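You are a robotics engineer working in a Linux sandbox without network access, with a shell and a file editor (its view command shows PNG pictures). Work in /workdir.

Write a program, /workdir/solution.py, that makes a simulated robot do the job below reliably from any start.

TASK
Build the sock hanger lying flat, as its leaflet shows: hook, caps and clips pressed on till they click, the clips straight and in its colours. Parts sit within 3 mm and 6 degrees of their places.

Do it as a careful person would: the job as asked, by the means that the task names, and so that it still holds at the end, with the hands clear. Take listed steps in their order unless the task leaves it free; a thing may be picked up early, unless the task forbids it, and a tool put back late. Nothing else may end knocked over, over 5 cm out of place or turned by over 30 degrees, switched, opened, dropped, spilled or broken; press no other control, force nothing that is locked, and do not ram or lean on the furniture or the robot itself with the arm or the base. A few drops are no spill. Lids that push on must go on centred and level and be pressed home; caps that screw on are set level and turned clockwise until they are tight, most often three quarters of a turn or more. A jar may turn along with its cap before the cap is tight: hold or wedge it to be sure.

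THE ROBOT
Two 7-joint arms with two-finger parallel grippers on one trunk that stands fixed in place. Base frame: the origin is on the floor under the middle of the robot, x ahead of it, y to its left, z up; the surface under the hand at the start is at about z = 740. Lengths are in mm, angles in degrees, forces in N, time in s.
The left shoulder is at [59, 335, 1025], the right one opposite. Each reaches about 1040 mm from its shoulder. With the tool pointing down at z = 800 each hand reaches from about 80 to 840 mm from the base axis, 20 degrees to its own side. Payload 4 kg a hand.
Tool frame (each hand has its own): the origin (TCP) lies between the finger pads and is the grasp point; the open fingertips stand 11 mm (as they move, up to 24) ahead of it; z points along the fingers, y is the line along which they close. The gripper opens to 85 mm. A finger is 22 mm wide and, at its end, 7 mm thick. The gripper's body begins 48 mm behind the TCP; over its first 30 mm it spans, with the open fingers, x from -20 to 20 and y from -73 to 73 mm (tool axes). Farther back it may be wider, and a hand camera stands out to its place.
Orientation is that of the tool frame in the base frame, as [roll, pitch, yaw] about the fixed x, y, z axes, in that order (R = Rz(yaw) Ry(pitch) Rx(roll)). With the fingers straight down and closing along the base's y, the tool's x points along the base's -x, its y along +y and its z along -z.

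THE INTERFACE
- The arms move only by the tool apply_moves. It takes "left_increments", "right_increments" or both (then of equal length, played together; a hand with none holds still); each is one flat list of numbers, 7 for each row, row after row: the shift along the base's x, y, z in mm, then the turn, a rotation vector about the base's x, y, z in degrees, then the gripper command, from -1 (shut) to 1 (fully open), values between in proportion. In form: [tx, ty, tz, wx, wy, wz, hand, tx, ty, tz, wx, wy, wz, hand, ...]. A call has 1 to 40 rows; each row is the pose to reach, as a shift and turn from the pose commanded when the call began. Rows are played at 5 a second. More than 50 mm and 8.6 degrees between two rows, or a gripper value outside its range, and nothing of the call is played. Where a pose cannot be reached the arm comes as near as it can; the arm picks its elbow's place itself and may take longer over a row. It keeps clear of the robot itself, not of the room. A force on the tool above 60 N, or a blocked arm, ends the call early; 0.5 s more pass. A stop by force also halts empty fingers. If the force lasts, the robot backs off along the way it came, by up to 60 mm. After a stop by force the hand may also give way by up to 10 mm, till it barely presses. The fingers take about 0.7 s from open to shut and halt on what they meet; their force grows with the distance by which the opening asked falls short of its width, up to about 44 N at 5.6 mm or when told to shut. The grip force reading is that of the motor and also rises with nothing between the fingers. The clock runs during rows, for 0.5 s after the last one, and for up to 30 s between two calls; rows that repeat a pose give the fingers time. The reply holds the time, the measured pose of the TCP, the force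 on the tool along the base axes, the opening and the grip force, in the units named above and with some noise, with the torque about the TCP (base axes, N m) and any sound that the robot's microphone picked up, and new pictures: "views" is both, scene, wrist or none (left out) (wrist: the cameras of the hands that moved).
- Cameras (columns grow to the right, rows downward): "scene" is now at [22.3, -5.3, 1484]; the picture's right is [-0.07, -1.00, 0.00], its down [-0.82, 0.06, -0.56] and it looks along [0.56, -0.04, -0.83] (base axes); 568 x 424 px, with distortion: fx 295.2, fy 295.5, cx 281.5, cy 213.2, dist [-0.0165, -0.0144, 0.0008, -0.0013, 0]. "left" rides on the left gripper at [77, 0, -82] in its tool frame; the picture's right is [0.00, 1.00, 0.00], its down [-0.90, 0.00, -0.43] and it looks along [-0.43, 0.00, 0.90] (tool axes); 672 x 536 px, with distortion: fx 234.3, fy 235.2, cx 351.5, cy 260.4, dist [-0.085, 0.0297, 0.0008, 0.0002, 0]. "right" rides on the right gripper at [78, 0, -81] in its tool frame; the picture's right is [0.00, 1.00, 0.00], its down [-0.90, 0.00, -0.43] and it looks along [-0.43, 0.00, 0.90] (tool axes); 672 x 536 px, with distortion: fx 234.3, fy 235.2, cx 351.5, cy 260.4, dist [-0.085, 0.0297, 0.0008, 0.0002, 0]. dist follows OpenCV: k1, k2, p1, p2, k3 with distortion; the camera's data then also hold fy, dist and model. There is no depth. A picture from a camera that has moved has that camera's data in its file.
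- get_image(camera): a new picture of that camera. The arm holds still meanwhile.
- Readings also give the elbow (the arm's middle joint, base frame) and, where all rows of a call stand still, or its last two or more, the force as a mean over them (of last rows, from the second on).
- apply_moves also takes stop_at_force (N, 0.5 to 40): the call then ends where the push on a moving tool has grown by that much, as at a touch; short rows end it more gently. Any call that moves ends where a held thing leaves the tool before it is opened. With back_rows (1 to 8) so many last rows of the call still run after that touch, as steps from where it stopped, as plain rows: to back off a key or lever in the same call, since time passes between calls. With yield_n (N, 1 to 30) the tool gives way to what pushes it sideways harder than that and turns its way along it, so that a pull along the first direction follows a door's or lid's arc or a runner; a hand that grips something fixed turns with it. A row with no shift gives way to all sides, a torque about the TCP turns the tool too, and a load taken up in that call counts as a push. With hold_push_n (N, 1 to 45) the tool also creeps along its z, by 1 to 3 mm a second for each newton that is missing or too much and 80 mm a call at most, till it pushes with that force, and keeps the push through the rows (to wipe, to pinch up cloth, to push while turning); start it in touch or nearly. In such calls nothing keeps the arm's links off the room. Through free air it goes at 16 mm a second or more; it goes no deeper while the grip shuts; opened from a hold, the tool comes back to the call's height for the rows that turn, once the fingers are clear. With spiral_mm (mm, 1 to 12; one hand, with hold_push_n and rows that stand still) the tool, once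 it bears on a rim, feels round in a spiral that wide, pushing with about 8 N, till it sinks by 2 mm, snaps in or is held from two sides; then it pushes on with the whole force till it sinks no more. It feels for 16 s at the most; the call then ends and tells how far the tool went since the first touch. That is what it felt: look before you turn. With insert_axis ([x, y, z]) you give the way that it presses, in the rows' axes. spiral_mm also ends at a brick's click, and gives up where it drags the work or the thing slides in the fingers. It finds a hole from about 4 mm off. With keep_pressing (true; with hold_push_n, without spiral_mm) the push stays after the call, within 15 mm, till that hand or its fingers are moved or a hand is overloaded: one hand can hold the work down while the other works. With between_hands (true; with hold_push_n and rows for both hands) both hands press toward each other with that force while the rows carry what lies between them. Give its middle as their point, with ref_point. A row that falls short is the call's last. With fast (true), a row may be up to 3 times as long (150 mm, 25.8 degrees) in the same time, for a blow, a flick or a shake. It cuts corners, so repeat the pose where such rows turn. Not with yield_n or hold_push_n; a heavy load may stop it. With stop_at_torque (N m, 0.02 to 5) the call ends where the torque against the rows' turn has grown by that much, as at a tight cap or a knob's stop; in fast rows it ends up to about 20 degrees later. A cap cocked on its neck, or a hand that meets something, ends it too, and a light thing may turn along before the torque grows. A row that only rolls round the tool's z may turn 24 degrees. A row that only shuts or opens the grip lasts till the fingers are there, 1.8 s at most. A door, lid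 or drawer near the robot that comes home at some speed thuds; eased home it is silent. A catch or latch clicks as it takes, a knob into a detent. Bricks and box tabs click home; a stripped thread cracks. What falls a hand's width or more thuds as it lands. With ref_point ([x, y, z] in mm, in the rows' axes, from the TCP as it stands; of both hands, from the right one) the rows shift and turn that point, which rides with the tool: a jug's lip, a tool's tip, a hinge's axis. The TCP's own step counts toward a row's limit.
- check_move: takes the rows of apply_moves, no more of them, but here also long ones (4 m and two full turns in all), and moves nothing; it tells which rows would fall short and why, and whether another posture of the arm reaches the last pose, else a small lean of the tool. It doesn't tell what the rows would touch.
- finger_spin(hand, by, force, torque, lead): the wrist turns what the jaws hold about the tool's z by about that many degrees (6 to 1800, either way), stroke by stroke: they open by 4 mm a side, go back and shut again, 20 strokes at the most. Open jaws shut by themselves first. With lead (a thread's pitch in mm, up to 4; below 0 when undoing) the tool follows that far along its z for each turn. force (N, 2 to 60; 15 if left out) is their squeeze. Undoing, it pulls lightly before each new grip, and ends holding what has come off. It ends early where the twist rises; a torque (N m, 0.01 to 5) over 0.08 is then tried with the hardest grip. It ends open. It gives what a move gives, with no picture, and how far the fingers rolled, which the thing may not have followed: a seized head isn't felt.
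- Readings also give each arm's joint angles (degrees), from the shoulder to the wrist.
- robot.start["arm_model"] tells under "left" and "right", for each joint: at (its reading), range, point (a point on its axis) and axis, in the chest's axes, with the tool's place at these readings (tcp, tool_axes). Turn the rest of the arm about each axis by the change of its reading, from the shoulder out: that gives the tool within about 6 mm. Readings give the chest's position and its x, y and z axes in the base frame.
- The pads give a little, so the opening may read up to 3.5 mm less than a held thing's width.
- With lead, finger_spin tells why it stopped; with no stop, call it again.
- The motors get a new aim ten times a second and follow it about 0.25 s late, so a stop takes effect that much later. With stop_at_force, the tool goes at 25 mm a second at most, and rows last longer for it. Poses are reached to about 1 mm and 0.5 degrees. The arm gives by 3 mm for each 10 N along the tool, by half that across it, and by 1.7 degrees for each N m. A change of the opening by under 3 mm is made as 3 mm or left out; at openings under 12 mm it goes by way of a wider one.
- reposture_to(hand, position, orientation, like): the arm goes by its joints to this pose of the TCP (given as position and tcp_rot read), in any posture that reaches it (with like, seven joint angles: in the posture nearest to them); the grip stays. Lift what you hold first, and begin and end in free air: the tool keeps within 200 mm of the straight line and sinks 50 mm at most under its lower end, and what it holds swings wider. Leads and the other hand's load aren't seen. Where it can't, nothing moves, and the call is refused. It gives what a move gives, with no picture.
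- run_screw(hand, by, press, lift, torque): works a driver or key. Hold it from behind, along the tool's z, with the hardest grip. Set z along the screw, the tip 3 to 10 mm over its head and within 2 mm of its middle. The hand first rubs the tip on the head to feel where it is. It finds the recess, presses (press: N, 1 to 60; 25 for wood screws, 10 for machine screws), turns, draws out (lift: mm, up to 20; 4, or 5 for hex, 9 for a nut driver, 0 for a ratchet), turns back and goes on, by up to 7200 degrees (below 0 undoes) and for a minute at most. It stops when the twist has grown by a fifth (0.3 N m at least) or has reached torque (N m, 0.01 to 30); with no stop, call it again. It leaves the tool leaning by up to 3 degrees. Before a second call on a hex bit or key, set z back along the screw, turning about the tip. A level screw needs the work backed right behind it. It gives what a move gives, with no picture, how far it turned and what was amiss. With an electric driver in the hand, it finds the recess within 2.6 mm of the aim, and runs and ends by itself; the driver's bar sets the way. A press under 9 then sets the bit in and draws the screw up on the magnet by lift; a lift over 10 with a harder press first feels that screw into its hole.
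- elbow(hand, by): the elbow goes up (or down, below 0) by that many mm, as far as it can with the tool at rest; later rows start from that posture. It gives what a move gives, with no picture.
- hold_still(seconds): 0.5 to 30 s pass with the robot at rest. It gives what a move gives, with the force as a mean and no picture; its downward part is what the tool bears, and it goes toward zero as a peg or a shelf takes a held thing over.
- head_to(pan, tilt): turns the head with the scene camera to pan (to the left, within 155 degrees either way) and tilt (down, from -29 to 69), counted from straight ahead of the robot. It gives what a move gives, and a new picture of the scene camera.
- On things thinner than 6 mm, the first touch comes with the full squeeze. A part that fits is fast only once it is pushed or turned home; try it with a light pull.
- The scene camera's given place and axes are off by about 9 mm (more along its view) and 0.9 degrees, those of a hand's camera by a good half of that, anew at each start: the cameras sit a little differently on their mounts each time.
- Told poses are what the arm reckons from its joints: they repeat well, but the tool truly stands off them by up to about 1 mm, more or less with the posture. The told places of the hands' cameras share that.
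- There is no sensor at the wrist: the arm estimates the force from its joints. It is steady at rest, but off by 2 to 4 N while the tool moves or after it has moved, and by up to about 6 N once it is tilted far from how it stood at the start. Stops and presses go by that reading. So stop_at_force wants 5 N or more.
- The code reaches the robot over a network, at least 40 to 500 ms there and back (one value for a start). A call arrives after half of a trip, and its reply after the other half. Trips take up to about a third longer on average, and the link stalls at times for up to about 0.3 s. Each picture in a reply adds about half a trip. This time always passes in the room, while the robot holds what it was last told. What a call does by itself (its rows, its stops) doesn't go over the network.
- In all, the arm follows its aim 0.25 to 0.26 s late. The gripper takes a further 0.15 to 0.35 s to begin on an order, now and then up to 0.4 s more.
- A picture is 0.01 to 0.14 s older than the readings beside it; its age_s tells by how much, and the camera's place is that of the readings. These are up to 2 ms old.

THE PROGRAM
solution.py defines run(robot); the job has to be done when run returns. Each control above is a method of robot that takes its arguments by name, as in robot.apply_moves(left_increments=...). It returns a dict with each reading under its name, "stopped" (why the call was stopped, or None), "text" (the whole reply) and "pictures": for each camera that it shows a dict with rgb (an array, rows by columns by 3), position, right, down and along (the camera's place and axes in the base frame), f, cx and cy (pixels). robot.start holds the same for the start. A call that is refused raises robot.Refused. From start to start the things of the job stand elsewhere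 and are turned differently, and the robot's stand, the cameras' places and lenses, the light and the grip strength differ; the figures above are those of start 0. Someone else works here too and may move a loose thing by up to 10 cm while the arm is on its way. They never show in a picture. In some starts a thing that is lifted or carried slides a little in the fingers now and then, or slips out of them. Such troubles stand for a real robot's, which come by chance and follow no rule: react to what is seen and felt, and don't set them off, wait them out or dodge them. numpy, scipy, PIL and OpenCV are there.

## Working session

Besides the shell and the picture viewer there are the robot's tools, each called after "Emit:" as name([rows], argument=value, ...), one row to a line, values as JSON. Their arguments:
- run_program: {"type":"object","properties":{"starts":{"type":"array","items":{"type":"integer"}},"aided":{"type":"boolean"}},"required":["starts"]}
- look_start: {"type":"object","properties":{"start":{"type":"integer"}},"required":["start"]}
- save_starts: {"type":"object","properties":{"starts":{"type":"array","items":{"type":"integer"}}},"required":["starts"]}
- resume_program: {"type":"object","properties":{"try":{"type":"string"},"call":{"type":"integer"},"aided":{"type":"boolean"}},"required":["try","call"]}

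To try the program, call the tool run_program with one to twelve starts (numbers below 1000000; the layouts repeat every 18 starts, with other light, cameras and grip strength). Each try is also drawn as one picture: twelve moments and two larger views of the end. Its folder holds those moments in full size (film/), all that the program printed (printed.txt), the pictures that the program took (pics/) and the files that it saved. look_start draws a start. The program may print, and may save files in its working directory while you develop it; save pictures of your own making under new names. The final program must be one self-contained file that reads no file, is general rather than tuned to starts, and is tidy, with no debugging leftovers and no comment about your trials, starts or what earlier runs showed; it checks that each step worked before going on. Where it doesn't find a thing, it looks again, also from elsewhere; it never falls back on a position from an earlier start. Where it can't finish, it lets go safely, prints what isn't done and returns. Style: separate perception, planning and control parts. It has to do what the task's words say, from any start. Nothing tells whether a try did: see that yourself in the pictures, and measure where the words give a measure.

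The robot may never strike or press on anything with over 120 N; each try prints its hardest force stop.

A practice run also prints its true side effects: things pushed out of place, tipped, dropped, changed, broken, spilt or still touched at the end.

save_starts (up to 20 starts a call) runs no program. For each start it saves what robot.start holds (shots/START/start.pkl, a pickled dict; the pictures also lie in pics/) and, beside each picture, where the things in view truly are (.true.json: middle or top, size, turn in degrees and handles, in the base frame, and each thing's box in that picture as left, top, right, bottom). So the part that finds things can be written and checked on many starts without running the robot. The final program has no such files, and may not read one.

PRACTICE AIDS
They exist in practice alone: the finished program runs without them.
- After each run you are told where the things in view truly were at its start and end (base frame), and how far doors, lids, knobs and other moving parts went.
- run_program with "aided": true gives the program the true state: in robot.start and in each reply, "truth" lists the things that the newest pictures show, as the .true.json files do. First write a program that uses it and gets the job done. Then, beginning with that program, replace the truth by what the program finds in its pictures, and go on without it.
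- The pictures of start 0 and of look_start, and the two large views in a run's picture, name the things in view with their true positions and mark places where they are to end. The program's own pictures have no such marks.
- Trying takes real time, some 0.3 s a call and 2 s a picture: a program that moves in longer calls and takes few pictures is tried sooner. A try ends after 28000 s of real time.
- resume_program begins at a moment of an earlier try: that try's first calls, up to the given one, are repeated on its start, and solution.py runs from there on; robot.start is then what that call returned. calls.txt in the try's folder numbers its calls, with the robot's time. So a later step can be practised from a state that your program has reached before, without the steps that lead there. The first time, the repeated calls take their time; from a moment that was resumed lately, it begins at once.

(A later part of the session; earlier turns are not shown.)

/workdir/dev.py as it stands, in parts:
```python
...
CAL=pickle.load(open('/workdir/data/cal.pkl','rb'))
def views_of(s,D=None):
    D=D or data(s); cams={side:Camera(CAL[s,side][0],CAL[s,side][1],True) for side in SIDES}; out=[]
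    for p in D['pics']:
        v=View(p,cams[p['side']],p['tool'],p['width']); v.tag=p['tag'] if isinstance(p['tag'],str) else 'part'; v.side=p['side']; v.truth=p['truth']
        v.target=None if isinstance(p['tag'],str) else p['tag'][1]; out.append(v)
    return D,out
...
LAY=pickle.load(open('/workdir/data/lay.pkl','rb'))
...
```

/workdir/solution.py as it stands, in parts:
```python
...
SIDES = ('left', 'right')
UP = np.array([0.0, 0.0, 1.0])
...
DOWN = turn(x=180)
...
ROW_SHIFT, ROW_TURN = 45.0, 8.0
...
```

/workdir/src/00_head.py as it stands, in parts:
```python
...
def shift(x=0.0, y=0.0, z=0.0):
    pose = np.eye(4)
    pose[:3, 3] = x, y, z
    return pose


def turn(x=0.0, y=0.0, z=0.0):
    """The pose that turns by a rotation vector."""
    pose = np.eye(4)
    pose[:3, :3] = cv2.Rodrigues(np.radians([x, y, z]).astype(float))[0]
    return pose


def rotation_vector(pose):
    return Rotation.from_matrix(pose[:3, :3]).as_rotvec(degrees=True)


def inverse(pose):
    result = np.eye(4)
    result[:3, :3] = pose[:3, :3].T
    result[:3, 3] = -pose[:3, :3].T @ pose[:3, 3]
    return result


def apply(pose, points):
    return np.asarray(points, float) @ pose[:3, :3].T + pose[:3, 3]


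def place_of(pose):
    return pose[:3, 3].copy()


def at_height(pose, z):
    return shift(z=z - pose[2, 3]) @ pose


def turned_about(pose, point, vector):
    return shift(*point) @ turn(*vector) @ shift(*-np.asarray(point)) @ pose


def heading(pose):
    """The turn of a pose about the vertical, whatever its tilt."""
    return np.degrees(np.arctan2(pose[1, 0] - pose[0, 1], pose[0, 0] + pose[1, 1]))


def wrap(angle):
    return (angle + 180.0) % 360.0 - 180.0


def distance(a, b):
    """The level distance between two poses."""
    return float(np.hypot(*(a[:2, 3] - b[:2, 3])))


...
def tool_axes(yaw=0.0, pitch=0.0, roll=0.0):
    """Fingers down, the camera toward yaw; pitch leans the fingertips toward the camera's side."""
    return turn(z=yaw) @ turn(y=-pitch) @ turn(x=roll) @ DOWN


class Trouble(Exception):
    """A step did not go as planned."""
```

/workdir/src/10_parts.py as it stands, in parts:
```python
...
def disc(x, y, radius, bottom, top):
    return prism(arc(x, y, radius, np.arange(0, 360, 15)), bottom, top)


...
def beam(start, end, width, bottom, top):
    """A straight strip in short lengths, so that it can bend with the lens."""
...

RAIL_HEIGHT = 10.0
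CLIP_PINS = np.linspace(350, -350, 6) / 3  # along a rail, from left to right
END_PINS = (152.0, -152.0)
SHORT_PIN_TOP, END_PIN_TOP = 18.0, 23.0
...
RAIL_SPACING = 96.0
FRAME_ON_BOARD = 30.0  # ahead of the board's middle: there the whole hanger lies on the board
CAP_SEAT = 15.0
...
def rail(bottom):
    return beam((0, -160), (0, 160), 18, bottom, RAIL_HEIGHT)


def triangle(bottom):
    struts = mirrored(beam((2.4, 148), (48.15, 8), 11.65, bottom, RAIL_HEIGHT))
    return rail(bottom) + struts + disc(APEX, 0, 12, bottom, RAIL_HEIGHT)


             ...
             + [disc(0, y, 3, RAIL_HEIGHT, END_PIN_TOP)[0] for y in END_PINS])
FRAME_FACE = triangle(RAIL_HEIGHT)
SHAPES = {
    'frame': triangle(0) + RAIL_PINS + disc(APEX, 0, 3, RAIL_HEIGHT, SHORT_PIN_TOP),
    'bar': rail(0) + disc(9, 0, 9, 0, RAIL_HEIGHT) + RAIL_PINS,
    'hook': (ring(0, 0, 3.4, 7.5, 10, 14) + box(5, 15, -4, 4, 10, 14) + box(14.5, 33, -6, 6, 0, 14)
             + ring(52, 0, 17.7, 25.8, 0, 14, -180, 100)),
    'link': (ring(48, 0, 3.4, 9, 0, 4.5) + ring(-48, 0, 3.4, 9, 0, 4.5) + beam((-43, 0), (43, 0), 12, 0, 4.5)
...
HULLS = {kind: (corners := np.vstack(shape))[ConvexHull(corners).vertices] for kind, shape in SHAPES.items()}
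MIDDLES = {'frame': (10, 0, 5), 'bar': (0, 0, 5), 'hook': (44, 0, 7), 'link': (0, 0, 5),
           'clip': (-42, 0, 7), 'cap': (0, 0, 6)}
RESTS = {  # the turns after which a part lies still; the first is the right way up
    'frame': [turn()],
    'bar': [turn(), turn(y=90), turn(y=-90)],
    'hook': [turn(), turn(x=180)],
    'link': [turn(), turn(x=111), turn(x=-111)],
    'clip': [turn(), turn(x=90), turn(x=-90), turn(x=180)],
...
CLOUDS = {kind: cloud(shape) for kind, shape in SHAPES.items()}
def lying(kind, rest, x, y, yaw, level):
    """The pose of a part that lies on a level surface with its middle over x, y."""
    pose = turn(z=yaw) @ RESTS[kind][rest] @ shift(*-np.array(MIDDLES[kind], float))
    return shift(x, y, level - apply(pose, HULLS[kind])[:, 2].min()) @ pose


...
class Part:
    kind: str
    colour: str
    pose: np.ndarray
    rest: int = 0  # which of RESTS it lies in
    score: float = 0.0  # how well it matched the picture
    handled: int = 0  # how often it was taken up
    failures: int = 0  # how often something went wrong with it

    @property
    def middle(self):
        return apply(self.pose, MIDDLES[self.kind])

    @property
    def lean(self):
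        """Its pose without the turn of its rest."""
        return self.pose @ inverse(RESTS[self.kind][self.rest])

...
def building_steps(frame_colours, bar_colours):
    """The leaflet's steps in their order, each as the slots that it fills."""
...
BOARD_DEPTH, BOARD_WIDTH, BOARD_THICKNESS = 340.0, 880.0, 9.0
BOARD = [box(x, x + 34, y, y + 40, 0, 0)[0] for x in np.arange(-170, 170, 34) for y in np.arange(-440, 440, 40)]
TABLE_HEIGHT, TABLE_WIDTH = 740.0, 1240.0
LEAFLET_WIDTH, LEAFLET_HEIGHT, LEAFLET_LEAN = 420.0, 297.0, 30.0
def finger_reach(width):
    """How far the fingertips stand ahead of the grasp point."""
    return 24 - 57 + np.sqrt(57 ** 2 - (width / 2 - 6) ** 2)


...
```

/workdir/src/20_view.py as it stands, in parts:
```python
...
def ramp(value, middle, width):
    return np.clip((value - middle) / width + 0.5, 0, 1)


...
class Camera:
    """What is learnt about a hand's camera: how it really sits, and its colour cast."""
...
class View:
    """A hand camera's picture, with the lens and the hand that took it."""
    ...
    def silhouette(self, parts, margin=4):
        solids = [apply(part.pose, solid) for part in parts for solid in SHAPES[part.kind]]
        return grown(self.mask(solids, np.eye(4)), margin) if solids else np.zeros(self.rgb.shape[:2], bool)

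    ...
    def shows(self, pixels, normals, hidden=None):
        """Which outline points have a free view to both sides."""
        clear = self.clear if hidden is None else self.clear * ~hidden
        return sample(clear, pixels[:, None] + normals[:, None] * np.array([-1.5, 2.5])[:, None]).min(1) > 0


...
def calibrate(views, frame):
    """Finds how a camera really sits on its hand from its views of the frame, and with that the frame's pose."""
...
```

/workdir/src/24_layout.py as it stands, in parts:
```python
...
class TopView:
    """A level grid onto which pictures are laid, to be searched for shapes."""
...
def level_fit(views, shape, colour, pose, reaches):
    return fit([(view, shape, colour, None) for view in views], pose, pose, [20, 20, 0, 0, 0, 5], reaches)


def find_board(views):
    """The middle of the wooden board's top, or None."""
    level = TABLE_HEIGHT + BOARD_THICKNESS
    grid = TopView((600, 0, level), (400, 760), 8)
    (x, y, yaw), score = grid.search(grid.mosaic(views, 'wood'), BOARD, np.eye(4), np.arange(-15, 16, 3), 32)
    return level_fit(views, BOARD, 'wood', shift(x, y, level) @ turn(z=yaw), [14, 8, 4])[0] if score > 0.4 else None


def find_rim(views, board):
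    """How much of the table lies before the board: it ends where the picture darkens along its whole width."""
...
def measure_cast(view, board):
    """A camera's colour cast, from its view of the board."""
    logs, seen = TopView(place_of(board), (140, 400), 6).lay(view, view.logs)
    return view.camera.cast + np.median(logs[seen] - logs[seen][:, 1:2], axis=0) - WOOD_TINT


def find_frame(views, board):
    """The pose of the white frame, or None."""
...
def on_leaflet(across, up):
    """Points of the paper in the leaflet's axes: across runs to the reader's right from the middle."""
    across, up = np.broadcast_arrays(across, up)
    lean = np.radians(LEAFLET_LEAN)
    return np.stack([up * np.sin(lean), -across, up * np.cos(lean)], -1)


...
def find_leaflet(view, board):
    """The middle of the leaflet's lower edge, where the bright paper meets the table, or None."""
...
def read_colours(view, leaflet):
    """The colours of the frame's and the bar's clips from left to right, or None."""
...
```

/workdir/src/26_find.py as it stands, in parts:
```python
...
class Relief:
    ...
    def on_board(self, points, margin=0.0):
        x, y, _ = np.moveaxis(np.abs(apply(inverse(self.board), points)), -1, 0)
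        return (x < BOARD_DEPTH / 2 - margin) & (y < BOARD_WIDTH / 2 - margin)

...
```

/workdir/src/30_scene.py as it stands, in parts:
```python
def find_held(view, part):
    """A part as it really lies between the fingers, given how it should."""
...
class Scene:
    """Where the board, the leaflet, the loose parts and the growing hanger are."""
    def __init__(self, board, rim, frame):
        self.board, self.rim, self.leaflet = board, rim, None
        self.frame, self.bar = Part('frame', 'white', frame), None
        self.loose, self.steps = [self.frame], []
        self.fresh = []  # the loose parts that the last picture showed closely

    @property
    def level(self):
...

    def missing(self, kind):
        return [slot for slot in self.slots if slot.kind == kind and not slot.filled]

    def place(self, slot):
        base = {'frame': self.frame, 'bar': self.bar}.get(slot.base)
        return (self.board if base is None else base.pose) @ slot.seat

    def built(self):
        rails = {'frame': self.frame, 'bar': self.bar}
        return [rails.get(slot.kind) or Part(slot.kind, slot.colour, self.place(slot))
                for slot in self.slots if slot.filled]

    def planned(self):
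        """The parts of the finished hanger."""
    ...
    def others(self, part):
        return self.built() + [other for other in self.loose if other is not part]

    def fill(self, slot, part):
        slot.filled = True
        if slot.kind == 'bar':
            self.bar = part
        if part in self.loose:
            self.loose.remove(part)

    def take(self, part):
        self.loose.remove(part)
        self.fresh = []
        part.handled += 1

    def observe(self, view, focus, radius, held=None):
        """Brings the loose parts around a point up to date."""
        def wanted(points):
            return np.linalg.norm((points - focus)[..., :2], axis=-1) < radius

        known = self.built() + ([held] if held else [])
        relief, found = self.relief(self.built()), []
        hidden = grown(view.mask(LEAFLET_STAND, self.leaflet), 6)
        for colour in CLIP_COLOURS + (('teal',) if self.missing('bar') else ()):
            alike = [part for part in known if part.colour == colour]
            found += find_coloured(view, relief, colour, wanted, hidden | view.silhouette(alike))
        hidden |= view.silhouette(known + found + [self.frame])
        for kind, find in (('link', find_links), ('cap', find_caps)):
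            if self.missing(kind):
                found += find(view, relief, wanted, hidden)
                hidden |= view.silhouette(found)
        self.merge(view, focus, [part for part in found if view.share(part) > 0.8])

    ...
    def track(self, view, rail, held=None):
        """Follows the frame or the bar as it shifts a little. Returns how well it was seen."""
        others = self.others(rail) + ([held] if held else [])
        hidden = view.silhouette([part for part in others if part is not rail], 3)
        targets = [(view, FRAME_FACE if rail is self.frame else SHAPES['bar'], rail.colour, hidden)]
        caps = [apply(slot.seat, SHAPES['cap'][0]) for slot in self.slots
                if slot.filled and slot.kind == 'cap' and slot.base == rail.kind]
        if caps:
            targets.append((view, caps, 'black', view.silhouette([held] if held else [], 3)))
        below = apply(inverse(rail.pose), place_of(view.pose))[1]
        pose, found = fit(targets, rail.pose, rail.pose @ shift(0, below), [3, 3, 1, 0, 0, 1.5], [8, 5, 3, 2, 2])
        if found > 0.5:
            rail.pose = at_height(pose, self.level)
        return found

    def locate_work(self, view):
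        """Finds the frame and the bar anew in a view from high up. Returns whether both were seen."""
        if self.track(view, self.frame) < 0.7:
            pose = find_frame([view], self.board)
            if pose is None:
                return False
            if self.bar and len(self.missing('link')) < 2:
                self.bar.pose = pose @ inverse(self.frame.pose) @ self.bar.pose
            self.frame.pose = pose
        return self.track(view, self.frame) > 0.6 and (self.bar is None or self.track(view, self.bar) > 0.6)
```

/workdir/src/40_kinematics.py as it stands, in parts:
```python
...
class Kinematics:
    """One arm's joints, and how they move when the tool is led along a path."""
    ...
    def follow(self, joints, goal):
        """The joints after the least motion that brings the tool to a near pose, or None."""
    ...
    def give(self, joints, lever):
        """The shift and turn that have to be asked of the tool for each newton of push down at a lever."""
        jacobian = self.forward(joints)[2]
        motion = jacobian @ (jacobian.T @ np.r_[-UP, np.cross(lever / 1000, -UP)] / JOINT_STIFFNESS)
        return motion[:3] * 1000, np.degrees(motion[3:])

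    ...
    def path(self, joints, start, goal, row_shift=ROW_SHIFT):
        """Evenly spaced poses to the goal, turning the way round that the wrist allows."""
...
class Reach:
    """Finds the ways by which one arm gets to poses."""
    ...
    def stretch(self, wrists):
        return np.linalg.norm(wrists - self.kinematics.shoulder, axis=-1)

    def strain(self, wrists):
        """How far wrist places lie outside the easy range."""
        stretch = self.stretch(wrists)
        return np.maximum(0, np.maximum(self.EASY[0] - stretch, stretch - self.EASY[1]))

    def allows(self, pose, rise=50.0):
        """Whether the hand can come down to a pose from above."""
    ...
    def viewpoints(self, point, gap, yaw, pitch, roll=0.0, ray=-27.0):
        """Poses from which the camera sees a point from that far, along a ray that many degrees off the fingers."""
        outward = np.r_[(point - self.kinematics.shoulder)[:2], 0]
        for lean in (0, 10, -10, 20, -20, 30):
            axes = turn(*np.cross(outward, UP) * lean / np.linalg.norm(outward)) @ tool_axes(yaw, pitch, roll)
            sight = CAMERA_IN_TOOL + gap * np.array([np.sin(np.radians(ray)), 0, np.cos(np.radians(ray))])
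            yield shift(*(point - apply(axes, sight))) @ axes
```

```bash
cd /workdir && ls -la src && wc -l src/* && tail -5 src/40_kinematics.py src/30_scene.py
```

```text
total 84
drwxr-xr-x 2 agent agent  4096 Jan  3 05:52 .
drwxr-xr-x 9 agent agent  4096 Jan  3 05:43 ..
-rw-r--r-- 1 agent agent  2178 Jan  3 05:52 00_head.py
-rw-r--r-- 1 agent agent  7688 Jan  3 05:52 10_parts.py
-rw-r--r-- 1 agent agent 13424 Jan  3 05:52 20_view.py
-rw-r--r-- 1 agent agent  7995 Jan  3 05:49 24_layout.py
-rw-r--r-- 1 agent agent 12357 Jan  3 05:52 26_find.py
-rw-r--r-- 1 agent agent  6312 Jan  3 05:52 30_scene.py
-rw-r--r-- 1 agent agent 11977 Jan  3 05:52 40_kinematics.py
-rw-r--r-- 1 agent agent  3214 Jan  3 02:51 60_arm.py
   86 src/00_head.py
  190 src/10_parts.py
  254 src/20_view.py
  148 src/24_layout.py
  224 src/26_find.py
  136 src/30_scene.py
  225 src/40_kinematics.py
   72 src/60_arm.py
 1335 totaltail: option used in invalid context -- 5
```

```bash
cd /workdir && cat t_layout.py t_cal.py t_leaf.py t_lay2.py; tail -n 8 src/40_kinematics.py; cat runs/014_start13/log.txt | cut -c1-150 | head -24
```

```text
from dev import *
ims=[]
for s in range(18):
    D=data(s); bx,y0=nominal(D); cams={k:Camera() for k in SIDES}
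    vs=[View(p,cams[p['side']],p['tool'],p['width']) for p in D['pics'] if p['tag']=='home']
    t0=time.time(); B=find_board(vs); t1=time.time()
    casts=[measure_cast(v,B) for v in vs]
    for v,c in zip(vs,casts): v.camera.cast=c
    F=find_frame(vs,B); t2=time.time()
    D,ws=views_of(s,D)
    B2,f=level_fit([v for v in ws if v.tag in('survey','cal')],BOARD,'wood',B,[10,5,3])
    G=CAL[s,'left'][2]
    t3=time.time(); Ls=[find_leaflet(v,B2) for v in ws if v.tag=='leaflet' or (v.tag in('survey','cal') and v.side=='right')]; t4=time.time()
    print(s,B[:2,3]-(bx,y0),round(heading(B),1),B2[:2,3]-(bx,y0),round(heading(B2),2),round(f,2),'cast',casts[0]-CAL[s,'left'][1],'frame',None if F is None else (F[:2,3]-G[:2,3],round(heading(F)-heading(G),1)),'t',np.diff([t0,t1,t2,t3,t4]))
    print('    ',[None if L is None else (*(L[:2,3]-(bx,y0)).round().tolist(),round(float(heading(L)),1)) for L in Ls])
    L=Ls[-1] if Ls[-1] is not None else Ls[-2]
    v=[v for v in ws if v.tag=='leaflet'][0]
    a,u=np.meshgrid(np.arange(-210,210,.5),np.arange(110,-10,-.5))
    ims.append(label(sample(v.rgb,v.pixels(apply(L,on_leaflet(a,u)))),s))
save('ov.png',grid(ims,2))
from dev import *
out={}; E=[]
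for s in range(18):
    D=data(s); t=[t for t in D['things'] if 'frame' in t['name']][0]; F=at_height(true_pose(t),749)
    for side in SIDES:
        cam=Camera(cast=cast_of(D,side)); vs=[View(p,cam,p['tool'],p['width']) for p in D['pics'] if p['side']==side and p['tag'] in ('cal','survey')]
        t0=time.time(); G,found=calibrate(vs,F); cam.calibrated=True; dt=time.time()-t0
        m1=cam.mount
        al=[View(p,cam,p['tool'],p['width']) for p in D['pics'] if p['side']==side and p['tag']not in('leaflet','start','home')]
        al=[v for v in al if distance(v.pose,G)<1.3*(v.pose[2,3]-749)]
        G2,f2=calibrate(al,G); d=inverse(m1)@cam.mount
        e=[]
        for v in vs:
            H,f=fit(v,FRAME_FACE,'white',G2,G2,[3,3,3,0,0,2],[2,2]); e.append((inverse(G2)@H)[:3,3])
        print(s,side[0],len(vs),len(al),m1[:3,3],rotation_vector(m1),'d',d[:3,3],rotation_vector(d),'frame',(inverse(F)@G)[:3,3],round(heading(inverse(F)@G),2),(inverse(F)@G2)[:3,3],round(heading(inverse(F)@G2),2),'found %.2f %.2f'%(found,f2),'views',np.abs(e).max(0))
        out[s,side]=cam.mount,cam.cast,G2
pickle.dump(out,open('data/cal.pkl','wb'))
from dev import *
for s in range(18):
    D,ws=views_of(s); bx,y0=nominal(D)
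    B=find_board([v for v in ws if v.tag=='survey'])
    r=[]
    for v in ws:
        if v.tag=='leaflet':
            L=find_leaflet(v,B); c=None if L is None else read_colours(v,L)
            r.append(c and ''.join(x[0] for x in c[0])+' '+''.join(x[0] for x in c[1]))
    print(s,r)
from dev import *
out={}
for s in range(18):
    D,ws=views_of(s); sv=[v for v in ws if v.tag in('survey','cal')]
    B=find_board([v for v in ws if v.tag=='survey']); B=level_fit(sv,BOARD,'wood',B,[4,3])[0]
    rim=find_rim(sv,B); L=find_leaflet([v for v in ws if v.tag=='leaflet'][0],B); out[s]=B,rim,L
    print(s,B[:2,3],round(heading(B),2),rim,round(B[0,3]-170-rim))
pickle.dump(out,open('data/lay.pkl','wb'))

    def viewpoints(self, point, gap, yaw, pitch, roll=0.0, ray=-27.0):
        """Poses from which the camera sees a point from that far, along a ray that many degrees off the fingers."""
        outward = np.r_[(point - self.kinematics.shoulder)[:2], 0]
        for lean in (0, 10, -10, 20, -20, 30):
            axes = turn(*np.cross(outward, UP) * lean / np.linalg.norm(outward)) @ tool_axes(yaw, pitch, roll)
            sight = CAMERA_IN_TOOL + gap * np.array([np.sin(np.radians(ray)), 0, np.cos(np.radians(ray))])
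            yield shift(*(point - apply(axes, sight))) @ axes
left home [ 379.8  279.9 1000.1] [ -7.7  -7.6 -17.9 125.8   2.   41.7 -12. ] pred err 1.0 sw -4.0 -4.0 elbow [   2.  328. 1442.] t: 6.6
True
right home [ 379.6 -280.5  999.5] [-31.8  -9.1 -37.5 125.7  -5.1  41.4  -3.3] pred err 1.8 sw 9.0 10.0 elbow [  -3. -299. 1440.] t: 14.2
True
right park [ 249.9 -360.1 1000.1] [-36.5 -14.1 -19.7 126.3  -5.6  66.9  19.6] pred err 1.5 sw 9.0 9.0 elbow [ -27. -272. 1432.] t: 16.5
left survey lean 0 [452.9 214.9 996.7] [ -0.4  18.3 -22.3  95.6   7.5  67.8 -23.9] pred err 1.8 sw 9.0 9.0 elbow [ 190.  337. 1425.] t: 18.0
left survey lean 0 [577.  214.7 979.8] [  2.   24.9 -18.3  90.7  15.2  52.3 -25.9] pred err 0.8 sw 9.0 10.0 elbow [ 235.  329. 1407.] t: 20.1
left cal lean 0 [591.7 -16.8 915.8] [ 14.1  49.5 -35.5  63.5  22.9  65.6  24.6] pred err 1.2 sw 28.0 29.0 elbow [ 370.  259. 1301.] t: 23.7
left cal lean 0 [550.9 -75.3 965.8] [ 36.7  44.2 -14.   57.4  17.9  73.1 -50.6] pred err 0.5 sw 12.0 11.0 elbow [ 298.  160. 1327.] t: 27.0
left cal lean 10 [ 560.1 -112.9  915.2] [  46.9   50.3    0.7   53.8   11.4   69.3 -110.8] pred err 0.9 sw 1.0 -0.0 elbow [ 285.   97. 1293.] t: 30.3
left cal lean 0 [553.5 -18.4 874. ] [  3.8  43.9 -36.8  92.2  14.1  29.8 -36.4] pred err 0.7 sw 26.0 26.0 elbow [ 349.  317. 1331.] t: 33.9
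left cal lean 0 [551.7 -75.  825.6] [ 34.7  52.  -16.3  69.7  24.6  54.3 -57.5] pred err 1.4 sw 14.0 13.0 elbow [ 335.  146. 1285.] t: 36.3
left _z': [749.0, 762.0]}) lean 0 [723.   56.  831.7] [  7.1  69.  -46.4  40.8  38.4  72.7  29.5] pred err 7.4 sw 44.0 37.0 elbow [ 449.  289. 1180.] 
swivel 0 -0.4 t: 44.3
left _z': [749.0, 763.0]}) lean 0 [589.4 160.8 831.4] [ 26.9  40.2  14.7  92.9 -15.3  38.7  12.8] pred err 0.4 sw -9.0 -9.0 elbow [ 306.  211. 1345.] 
left _z': [749.0, 763.0]}) lean 0 [520.5 193.2 831.5] [ 37.8  34.8  26.4 107.6 -18.7  32.6 -12. ] pred err 0.7 sw -15.0 -15.0 elbow [ 255.  186. 1369.
left _z': [749.0, 763.0]}) lean 0 [426.3 231.7 831.1] [ 15.6  23.9   3.9 126.6 -13.   20.1  29.9] pred err 0.9 sw -1.0 -1.0 elbow [ 226.  289. 1409.] 
left _z': [749.0, 761.0]}) lean 0 [638.2 302.7 830. ] [ 13.9  43.   18.3  87.9 -17.8  41.8  11.2] pred err 0.8 sw -12.0 -11.0 elbow [ 341.  266. 1331.
left _z': [740.0, 752.0]}) lean 0 [745.7 291.1 821.6] [ 11.4  56.6  18.5  59.5 -17.7  56.4   6.4] pred err 0.8 sw -14.0 -15.0 elbow [ 407.  266. 1255.
left  [746.2 291.2 898.2] [ 11.8  52.3  20.9  54.  -17.7  66.1   5.8] pred err 1.5 sw -16.0 -15.0 elbow [ 388.  267. 1280.] t: 59.8
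left park [250.1 360.6 998.5] [ 20.9 -15.6  22.6 127.7   6.5  66.4  -1.7] pred err 0.9 sw 10.0 10.0 elbow [ -41.  375. 1431.] t: 63.2
right survey lean 0 [ 452.3 -345.6  997.4] [-25.7  17.  -30.2  98.4   9.2  67.1  -7. ] pred err 1.3 sw -11.0 -11.0 elbow [ 165. -388. 1428.] t: 65.9
right survey lean 0 [ 576.7 -345.4  979.8] [-21.   24.3 -27.1  93.3  14.8  50.9 -10.6] pred err 1.1 sw -13.0 -13.0 elbow [ 217. -397. 1409.] t: 67.9
right cal lean 0 [ 591.3 -133.8  915.6] [ -7.8  44.5 -44.5  78.8  25.9  60.9  33.1] pred err 0.3 sw -32.0 -32.0 elbow [ 348. -377. 1328.] t: 71.4
```

```bash
cd /workdir && cat > src/44_plan.py <<'E'


# ======================================================================================
# Planning: grasps, and which part goes where next
# ======================================================================================

FINGER = np.array([[x, y, -back] for x in np.linspace(-11, 11, 9)
                   for y, back in ((0, 0), (3.5, 0), (7.5, 0), (7.5, 9), (9, 18), (19, 31), (30, 45))])
BODY = np.array([[x, y, z] for x in (-20, 0, 20) for y, z in ((0, -47), (40, -47), (40, -24), (58, -55), (75, -85))]
                + [[x, y, z] for x, z in ((55, -82), (100, -66), (110, -90)) for y in (0, 24)], float)
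CARRY_HEIGHT = 42.0  # of anything's lowest point above the board
RELEASE_GAP = 9.0  # by how much the fingers open to let go
MOUNT_PITCHES = (12, 20, 4, -6, 28)
MOUNT_HOLDS = {  # how far along a part it is held for mounting, how high the fingertips are and how wide it is there
    'hook': (0.0, 7.3, 15.0), 'link': (0.0, 2.5, 12.0), 'cap': (0.0, 2.0, 16.0), 'clip': (-22.0, 2.7, 18.6)}
STATIONS = {  # where else it can be held, across its length
    'frame': [(0, -22), (0, 22)], 'bar': [(0, -46), (0, 46), (0, -93), (0, 93)], 'hook': [(0, 0), (52, 0)],
    'link': [(0, 0), (12, 0), (-12, 0)], 'clip': [(-24, 0), (-44, 0), (-58, 0)], 'cap': [(0, 0)]}
HOVERS = {  # where a held part waits beside its seat, so that the camera sees both: ahead and outward
    'hook': (-60, 0), 'link': (-40, 35), 'cap': (0, 25), 'clip': (-16, 0)}
HOVER_HEIGHT = 22.0
TIP_BY_PITCH, TIP_BY_ROLL = 76.0, 55.0  # how far a cap or a long part is tipped before it falls the rest of the way


def hand_points(width, opening, margin=0.0):
    """Points on the hand's underside while its fingers go from one opening to another."""
    half = np.vstack([FINGER * [1 + margin / 11, 1, 1] + [0, gap / 2, finger_reach(gap)]
                      for gap in np.linspace(width, opening + 2 * margin, 4)] + [BODY])
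    return np.vstack([half, half * [1, -1, 1]])


def headroom(relief, tool, points):
    points = apply(tool, points)
    return float((points[:, 2] - relief.at(points)).min())


def fingers_on(point, pitch, width, yaw=0.0, roll=0.0):
    """The tool's pose with the pads on both sides of a point and their lowest corner at its height."""
    sense = 1.0 if pitch >= 0 else -1.0
    return (shift(*point) @ turn(z=yaw) @ turn(x=roll) @ shift(-sense * 11 * max(0.0, 1 - abs(pitch) / 45))
            @ tool_axes(0, pitch) @ shift(sense * 11, 0, -finger_reach(width)))


def mount_hold(kind, pitch):
    """The tool's pose in the axes of a part that it is to mount."""
    along, height, width = MOUNT_HOLDS[kind]
    tool = fingers_on((along, 0, height), pitch, width)
    if kind == 'clip':  # as near to the eye as the rail lets the fingers come
        tool = shift(-RAIL_WIDTH / 2 - 1.7 - apply(tool, [11, 0, finger_reach(width)])[0]) @ tool
    return tool


def hover_pose(slot, place):
    ahead, outward = HOVERS[slot.kind]
    return place @ shift(ahead, outward * np.sign(slot.seat[1, 3]), HOVER_HEIGHT)


def pressing_poses(slot, place):
    """Poses at which the shut fingertips rest on a part, as near to its pin as they can without touching that."""
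    if slot.kind == 'cap':
        return [place @ fingers_on((0, 0, 12), pitch, 0) for pitch in (0, 8, 16, 24)]
    sense, pitches = (1, (10, 20, 30)) if slot.kind == 'hook' else (-1, (-8, -2, 4))
    return [place @ shift(sense * (5.8 + 4 * max(0.0, sense * np.tan(np.radians(pitch)))), 0, 14)
            @ tool_axes(0, pitch) @ shift(sense * 11, 0, -finger_reach(0)) for pitch in pitches]


def alike_poses(part):
    """The poses in which a part would look as it does."""
    turns = range(0, 360, 30) if part.kind == 'cap' and part.rest != 1 else (0, 180) if (
        part.kind == 'link' and part.rest == 0) else (0,)
    axis = part.lean[:3, 2]
    return sorted((turned_about(part.pose, part.middle, axis * angle) for angle in turns),
                  key=lambda pose: abs(replace(part, pose=pose).yaw))


def squared(pose, point, across):
    """A part's pose after the jaws have turned its nearest axis onto the line along which they close."""
    cosines = across @ pose[:3, :3]
    nearest = np.argmax(np.abs(cosines))
    twist = np.cross(pose[:3, nearest] * np.sign(cosines[nearest]), across)
    return turned_about(pose, point, np.degrees(twist / np.sinc(np.arcsin(min(1.0, np.linalg.norm(twist))) / np.pi)))


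def tipped(part):
    """The attitude in which a part is let go to bring it nearer to upright, and the rest in which it lands."""
    vector = rotation_vector(RESTS[part.kind][part.rest])
    angle = np.linalg.norm(vector)
    if part.rest == 0:
        return turn(), 0
    axis, square = vector / angle, 90 * round(angle / 90)
    if part.kind == 'cap':
        axis = np.abs(axis)
    landing = turn(*axis * (square - 90))
    return (turn(*axis * (square - (TIP_BY_PITCH if part.kind == 'cap' else TIP_BY_ROLL))),
            int(np.argmax([np.trace(inverse(rest) @ landing) for rest in RESTS[part.kind]])))


@dataclass
class Grasp:
    part: Part
    tool: np.ndarray
    grip: np.ndarray  # the part's pose in the tool frame once the jaws have shut
    width: float
    opening: float


@dataclass
class Plan:
    side: str
    grasp: Grasp
    slot: Slot = None  # where the part is mounted
    target: np.ndarray = None  # or else its pose when it is let go


def mount_grasps(part, pitch, relief):
    """Grasps from which an upright part can go straight onto its pin."""
    width = MOUNT_HOLDS[part.kind][2]
    for pose in alike_poses(part):
        pose = lying(part.kind, 0, *part.middle[:2], heading(pose), part.middle[2] - MIDDLES[part.kind][2])
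        tool = pose @ mount_hold(part.kind, pitch)
        for gap in (16, 10, 6):
            if headroom(relief, tool, hand_points(width, width + gap, 1.5)) > 1.2:
                yield Grasp(part, tool, inverse(tool) @ pose, width, width + gap)
                break


def any_grasps(part, relief):
    """All grasps that move a part as it lies, the best first."""
    kind, rated = part.kind, []
    if part.rest == 0:
        attitudes = [(pitch, roll) for roll in (0, 12, -12) for pitch in (8, -4, 20, -16, 32)]
    else:
        attitudes = [(50, 0), (-26, 0)] if kind == 'cap' else [(0, 0), (14, 0), (-14, 0)]
    stations = [(0, 0)] * (kind == 'bar') + STATIONS[kind]
    for pose, (rank, station) in itertools.product(alike_poses(part)[:12], enumerate(stations)):
        yaw = replace(part, pose=pose).yaw + (90 if kind in ('frame', 'bar') else 0)
        axes = shift(*apply(pose, [*station, MIDDLES[kind][2]])) @ turn(z=yaw)
        points = apply(inverse(axes) @ pose, CLOUDS[kind])
        points = points[(np.abs(points[:, 0]) < 10) & (np.abs(points[:, 1]) < 28)]
        width = float(np.ptp(points[:, 1]))
        middle = apply(axes, [0, (points[:, 1].min() + points[:, 1].max()) / 2, 0])
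        bottom, top = axes[2, 3] + points[:, 2].min(), axes[2, 3] + points[:, 2].max()
        lowest = bottom + (7.5 if part.rest and kind != 'cap' else -2.0)
        for flip, (order, (pitch, roll)), gap in itertools.product((0, 180), enumerate(attitudes), (26, 16, 10, 6)):
            tool = fingers_on((*middle[:2], 0), pitch, width, yaw + flip, roll)
            tips = max(2.0 - headroom(relief, tool, hand_points(width, width + gap, 1.5)), lowest)
            depth = min(top - tips, 7.0)
            if depth > 3 and (top - tips > 4 or tips > lowest):
                tool = shift(z=tips) @ tool
                grip = inverse(tool) @ squared(pose, middle, tool[:3, 1])
                cost = 4 * (7 - depth) + 60 / gap + rank + order / 2 + abs(wrap(yaw + flip)) / 90
                rated.append((cost, Grasp(part, tool, grip, width, width + gap)))
    return [grasp for _, grasp in sorted(rated, key=lambda pair: pair[0])]


def let_go_at(grasp, pose, level):
    """A held part's pose, raised or lowered till it or the opening hand just meets a level."""
    hand = apply(pose @ inverse(grasp.grip), hand_points(grasp.width, grasp.width + RELEASE_GAP))
    return shift(z=level - min(apply(pose, HULLS[grasp.part.kind])[:, 2].min(), hand[:, 2].min() - 1)) @ pose


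class Planner:
    """Chooses the next part, the arm and the grasp, and where the part goes."""
    PLACE_TOLERANCE = {'frame': (12.0, 4.0), 'bar': (3.0, 0.8)}

    def __init__(self, scene, reaches):
        self.scene, self.reaches = scene, reaches

    def in_place(self, part, slot):
        """Whether the frame or the bar lies well enough for the next step."""
        offset, (far, askew) = inverse(self.scene.place(slot)) @ part.pose, self.PLACE_TOLERANCE[slot.kind]
        return part.rest == 0 and np.hypot(*offset[:2, 3]) < far and abs(heading(offset)) < askew

    def next_plan(self, slots, side):
        """What to do next toward filling the slots, or None if no part for them is known or can be taken."""
        scene = self.scene
        sides = sorted(SIDES, key=lambda other: other != side)
        loose = sorted(scene.loose, key=lambda part: (part.failures, part not in scene.fresh))
        zone = scene.relief(scene.planned())
        for part in loose:
            if part.kind not in ('frame', 'bar') and part.failures < 3 and self.crowds(part, zone, slots):
                plan = self.transfer(part, sides, scene.planned())
                if plan:
                    return plan
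        pairs = [(part, slot) for part in loose for slot in slots if (part.kind, part.colour) == (slot.kind, slot.colour)]
        for _, equals in itertools.groupby(pairs, key=lambda pair: pair[0].failures):
            equals = sorted(equals, key=lambda pair: (
                pair[0] not in scene.fresh, self.nearer_side(pair[0].middle) != side,
                np.linalg.norm(pair[0].middle - place_of(scene.place(pair[1])))))
            for plan_for in (self.direct, self.by_way_of_the_board):
                for part, slot in equals:
                    plan = plan_for(part, slot, sides)
                    if plan:
                        return plan
        return None

    def crowds(self, part, zone, slots):
        """Whether a part lies where the hanger is to be, and isn't about to go into it."""
        if part is self.scene.passed_on:
            return False
        return zone.space(apply(part.pose, CLOUDS[part.kind][::5])).min() < 14

    def nearer_side(self, point):
        return 'left' if point[1] > 0 else 'right'

    def direct(self, part, slot, sides):
        """A plan that takes a part straight to its slot."""
        scene, place = self.scene, self.scene.place(slot)
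        relief = scene.relief(scene.others(part))
        if part.rest:
            return None
        if slot.kind in ('frame', 'bar'):
            for grasp, side in itertools.product(any_grasps(part, relief)[:40], sides):
                target = let_go_at(grasp, place, scene.level)
                if self.reaches[side].allows(grasp.tool) and self.reaches[side].allows(target @ inverse(grasp.grip)):
                    return Plan(side, grasp, target=target)
            return None
        uncertain = part.kind == 'link' and not relief.on_board(apply(part.pose, HULLS['link'])).all()
        if part.tilt > 3 or uncertain or part.doubted:
            return None
        for pitches, side in itertools.product((MOUNT_PITCHES[:3], MOUNT_PITCHES[3:]), sides):
            reach = self.reaches[side]
            for pitch in pitches:
                grip = inverse(mount_hold(slot.kind, pitch))
                if reach.allows(place @ inverse(grip), 15) and reach.allows(hover_pose(slot, place) @ inverse(grip), 25):
                    for grasp in mount_grasps(part, pitch, relief):
                        if reach.allows(grasp.tool):
                            return Plan(side, grasp, slot)
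        return None

    def by_way_of_the_board(self, part, slot, sides):
        """A plan that lays a part down where and how it is easier to take for its slot."""
        place = self.scene.place(slot)
        taker = self.nearer_side(place_of(place))
        return self.transfer(part, sorted(sides, key=lambda side: side != taker), [Part(slot.kind, slot.colour, place)]
                             * (slot.kind != 'bar'), taker)

    def transfer(self, part, sides, keep_free, taker=None):
        scene = self.scene
        grasps = any_grasps(part, scene.relief(scene.others(part)))
        for some in (grasps[:12], grasps[12:]):
            for side in sides:
                for grasp in itertools.islice((grasp for grasp in some if self.reaches[side].allows(grasp.tool)), 6):
                    target = self.free_spot(grasp, side, keep_free, taker)
                    if target is not None:
                        return Plan(side, grasp, target=target)
        return None

    def free_spot(self, grasp, side, keep_free, taker=None):
        """The pose in which to let a held part go on the board, well within the reach of the arm that takes it next."""
        scene, part, options = self.scene, grasp.part, []
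        standing, reserved = scene.relief(scene.others(part)), scene.relief(scene.others(part) + keep_free)
        attitude, rest = tipped(part)
        spots = apply(scene.board, TopView((0, 0, 0), (156, 420), 12).points.reshape(-1, 3))
        spots = spots[reserved.space(spots) > 16]
        for yaw in heading(scene.board) + np.arange(-180, 180, 30):
            pose = let_go_at(grasp, turn(z=yaw) @ attitude @ shift(*-np.array(MIDDLES[part.kind], float)), 0.0)
            tool = pose @ inverse(grasp.grip)
            hand = apply(tool, hand_points(grasp.width, grasp.width + RELEASE_GAP))
            footprint = spots[:, None] + apply(lying(part.kind, rest, 0, 0, yaw, 0), CLOUDS[part.kind][::40])
            space = np.minimum(reserved.space(footprint).min(1),
                               standing.space(spots[:, None] + hand[hand[:, 2] < 30][::3]).min(1) + 7)
            again = lying(part.kind, rest, 0, 0, yaw, 0) @ (mount_hold(part.kind, 12) if part.kind in MOUNT_HOLDS
                                                            and rest == 0 else inverse(grasp.grip))
            cost = (4 * np.maximum(0, 26 - space) + 0.5 * self.reaches[side].strain(spots + apply(tool, WRIST_IN_TOOL))
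                    + self.reaches[taker or side].strain(spots + apply(again, WRIST_IN_TOOL))
                    + 0.15 * abs(yaw) + 0.04 * np.linalg.norm(spots - part.middle, axis=1)
                    + 8 * apply(pose, HULLS[part.kind])[:, 2].min())
            usable = ((space > 12) & standing.on_board(footprint, 8).all(1)
                      & (self.reaches[side].stretch(spots + apply(tool, WRIST_IN_TOOL)) < Reach.LONGEST - 8))
            if apply(pose, HULLS[part.kind])[:, 2].min() < 8:
                options += [(cost[i], shift(*spots[i]) @ pose) for i in np.argsort(cost + 1e6 * ~usable)[[0, 8, 40]]
                            if usable[i]]
        for _, pose in sorted(options, key=lambda option: option[0]):
            if self.reaches[side].allows(pose @ inverse(grasp.grip)):
                return pose
        return None
E
cat > src/60_arm.py <<'E'


# ======================================================================================
# Control: one arm
# ======================================================================================

FULL_OPENING = 85.0


class Arm:
    """Moves one arm, and keeps track of what it reads and holds."""

    def __init__(self, robot, side):
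        self.robot, self.side, self.camera = robot, side, Camera()
        self.kinematics = Kinematics(robot.start, side)
        self.reach = Reach(self.kinematics, side)
        self.clicked, self.grasp = False, None
        self.read(robot.start)
        self.aim, self.opening = self.pose, FULL_OPENING

    def read(self, reply):
        self.pose = shift(*reply[self.side + '_position'])
        self.pose[:3, :3] = Rotation.from_euler('xyz', reply[self.side + '_tcp_rot'], degrees=True).as_matrix()
        self.joints = np.array(reply[self.side + '_joint angles'], float)
        self.force = np.array(reply.get(self.side + '_mean force', reply[self.side + '_contact_force']), float)
        self.width = reply[self.side + '_width']
        self.clicked |= any(sound in str(reply.get('heard')) for sound in ('snap', 'click'))

    @property
    def held(self):
        """The part in the fingers, where it is now."""
        return self.grasp and replace(self.grasp.part, pose=self.pose @ self.grasp.grip)

    def look(self):
        return View(self.robot.get_image(camera=self.side)['pictures'][self.side], self.camera, self.pose, self.width)

    def play(self, poses, pressing=False, **options):
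        """Plays poses as rows. Returns why the arm stopped early, or None."""
        grip = float(np.clip(2 * self.opening / FULL_OPENING - 1, -1, 1))
        stopped = None
        while poses and not stopped:
            rows = []
            for pose in poses[:40]:
                twist = rotation_vector(pose @ inverse(self.aim))
                if rows and np.linalg.norm(twist) > 165:
                    break
                rows.append([*(pose[:3, 3] - self.aim[:3, 3]), *twist, grip])
            reply = self.robot.apply_moves(**{self.side + '_increments': np.ravel(rows).tolist()}, **options)
            self.read(reply)
            self.aim, poses = poses[len(rows) - 1], poses[len(rows):]
            stopped = reply['stopped'] or ('out of reach' if 'out of reach' in reply['text'] else None)
        if stopped or not pressing:  # in free air the next rows count from the pose that was really reached
            self.aim = self.pose
        return stopped

    def rows(self, goals, row_shift=ROW_SHIFT):
        """Poses through the goals; the arm dwells at each, so that it cuts no corner."""
        poses, joints = [self.aim], self.joints
        for goal in goals:
            leg = self.kinematics.path(joints, poses[-1], goal, row_shift)
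            poses += leg + [goal] * (1 if goal is goals[-1] else 2)
            for pose in leg if goal is not goals[-1] else ():
                followed = self.kinematics.follow(joints, pose)
                joints = joints if followed is None else followed
        return poses[1:]

    def move(self, *goals, row_shift=ROW_SHIFT):
        """Goes straight through the goals in free air."""
        stopped = self.play(self.rows(goals, row_shift))
        if stopped:
            raise Trouble(f'the {self.side} arm was stopped: {stopped}')

    def try_going(self, *goals, then=()):
        """Goes to the goals by a way that leaves the arm able to go on. Returns whether there is one."""
        load = apply(self.grasp.grip, HULLS[self.grasp.part.kind][::4]) if self.grasp else np.zeros((0, 3))
        route = self.reach.route(self.joints, list(goals), list(then), load)
        for posture, leg in route or ():
            if posture is not None:
                angles = Rotation.from_matrix(self.pose[:3, :3]).as_euler('xyz', degrees=True)
                self.read(self.robot.reposture_to(hand=self.side, position=self.pose[:3, 3].tolist(),
                                                  orientation=angles.tolist(), like=posture.tolist()))
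                self.aim = self.pose
            self.move(*leg)
        return route is not None

    def go(self, *goals, then=()):
        if not self.try_going(*goals, then=then):
            raise Trouble(f'the {self.side} arm finds no way')

    def raised(self, pose, level):
        """A pose, lifted till the hand and its load are clear of all that lies on the board."""
        points = hand_points(0, FULL_OPENING)
        if self.grasp:
            points = np.vstack([points, apply(self.grasp.grip, HULLS[self.grasp.part.kind])])
        return shift(z=max(0.0, level + CARRY_HEIGHT - apply(pose, points)[:, 2].min())) @ pose

    def set_opening(self, opening):
        self.opening = opening
        self.play([self.aim])

    def settle(self, goal):
        """Goes to a near pose, and again from a little higher till it is reached closely."""
        self.move(goal, row_shift=12)
        for _ in range(2):
            if distance(self.pose, goal) > 0.3:
                self.move(shift(z=4) @ goal, goal)

    def lower(self, goal, force, row_shift):
        """Goes toward a goal till something is touched. Returns how far above the goal the hand stays."""
        stopped = self.play(self.rows([goal], row_shift), stop_at_force=force)
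        if stopped and 'force' not in stopped:
            raise Trouble(f'the {self.side} arm was stopped: {stopped}')
        return self.pose[2, 3] - goal[2, 3]

    def press(self, point, forces, most_sinking):
        """Pushes straight down at a point that the hand is touching, harder and harder till it clicks, and relaxes."""
        start = self.aim
        travel, twist = self.kinematics.give(self.joints, point - place_of(start))

        def push_to(first, last, base):
            steps = np.linspace(first, last, int(abs(last - first) // 7) + 2)[1:]
            return [shift(*(place_of(base) + load * travel)) @ turn(*load * twist) @ shift(*-place_of(base)) @ base
                    for load in [*steps, last, last]]

        load = 0.0
        for force in forces:
            if self.clicked or self.force[2] > max(forces) - 3 or start[2, 3] - self.pose[2, 3] > most_sinking:
                break
            more = np.clip(force - self.force[2], 3, 22)
            stopped = self.play(push_to(load, load + more, start), pressing=True)
            load += more
            if stopped:
                return
        self.play(push_to(load, 0.0, at_height(start, self.pose[2, 3] + 0.3)))
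E
cat > src/70_job.py <<'E'


# ======================================================================================
# Control: the job
# ======================================================================================

MOST_TROUBLES, MOST_STEPS = 25, 400
PRESS_FORCES = (20, 32, 42, 50, 52)
PIN_DEPTH = 8.0  # how far a part goes down its pin


class PinSearch:
    """Where to try next for a pin that was missed: the likeliest place that no touch has ruled out."""
    STEP, SCATTER, CAPTURE = 0.1, 0.9, 0.65

    def __init__(self):
        self.offsets = TopView((0, 0, 0), (3.5, 3.5), self.STEP).points
        self.odds = np.exp(-np.linalg.norm(self.offsets, axis=2) / self.SCATTER)

    def next_offset(self):
        odds = cv2.GaussianBlur(self.odds, (0, 0), 0.6 * self.CAPTURE / self.STEP)
        return self.offsets[np.unravel_index(np.argmax(odds), odds.shape)]

    def missed(self, offset):
        self.odds *= 0.02 + ramp(np.linalg.norm((self.offsets - offset)[..., :2], axis=2), self.CAPTURE, 0.6)


class Builder:
    """Looks, plans and acts, one part at a time, till the hanger is built."""

    def __init__(self, robot):
        self.robot = robot
        self.arms = {side: Arm(robot, side) for side in SIDES}
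        self.arm, self.scene, self.planner = self.arms['left'], None, None

    # ---- getting to know the workplace

    def set_room(self, **changes):
        for arm in self.arms.values():
            arm.reach.set_room(**changes)

    def use(self, side):
        """Makes an arm the working one, with the other parked."""
        if side != self.arm.side:
            self.park()
            self.arm = self.arms[side]

    def park(self):
        self.arm.go(self.arm.reach.parking)

    def view_of(self, point, gap, yaws=(0,), pitch=12.0, roll=0.0, ray=-27.0):
        """A picture of a point by the working hand, or None if it can't get there."""
        arm = self.arm
        arm.opening = FULL_OPENING
        for yaw in yaws:
            for pose in arm.reach.viewpoints(np.asarray(point, float), gap, yaw, pitch, roll, ray):
                if arm.try_going(arm.raised(pose, self.scene.level)):
                    return arm.look()
        return None

    def find_workplace(self):
        for ahead, pitch in ((380, 20), (420, 35), (400, 5)):
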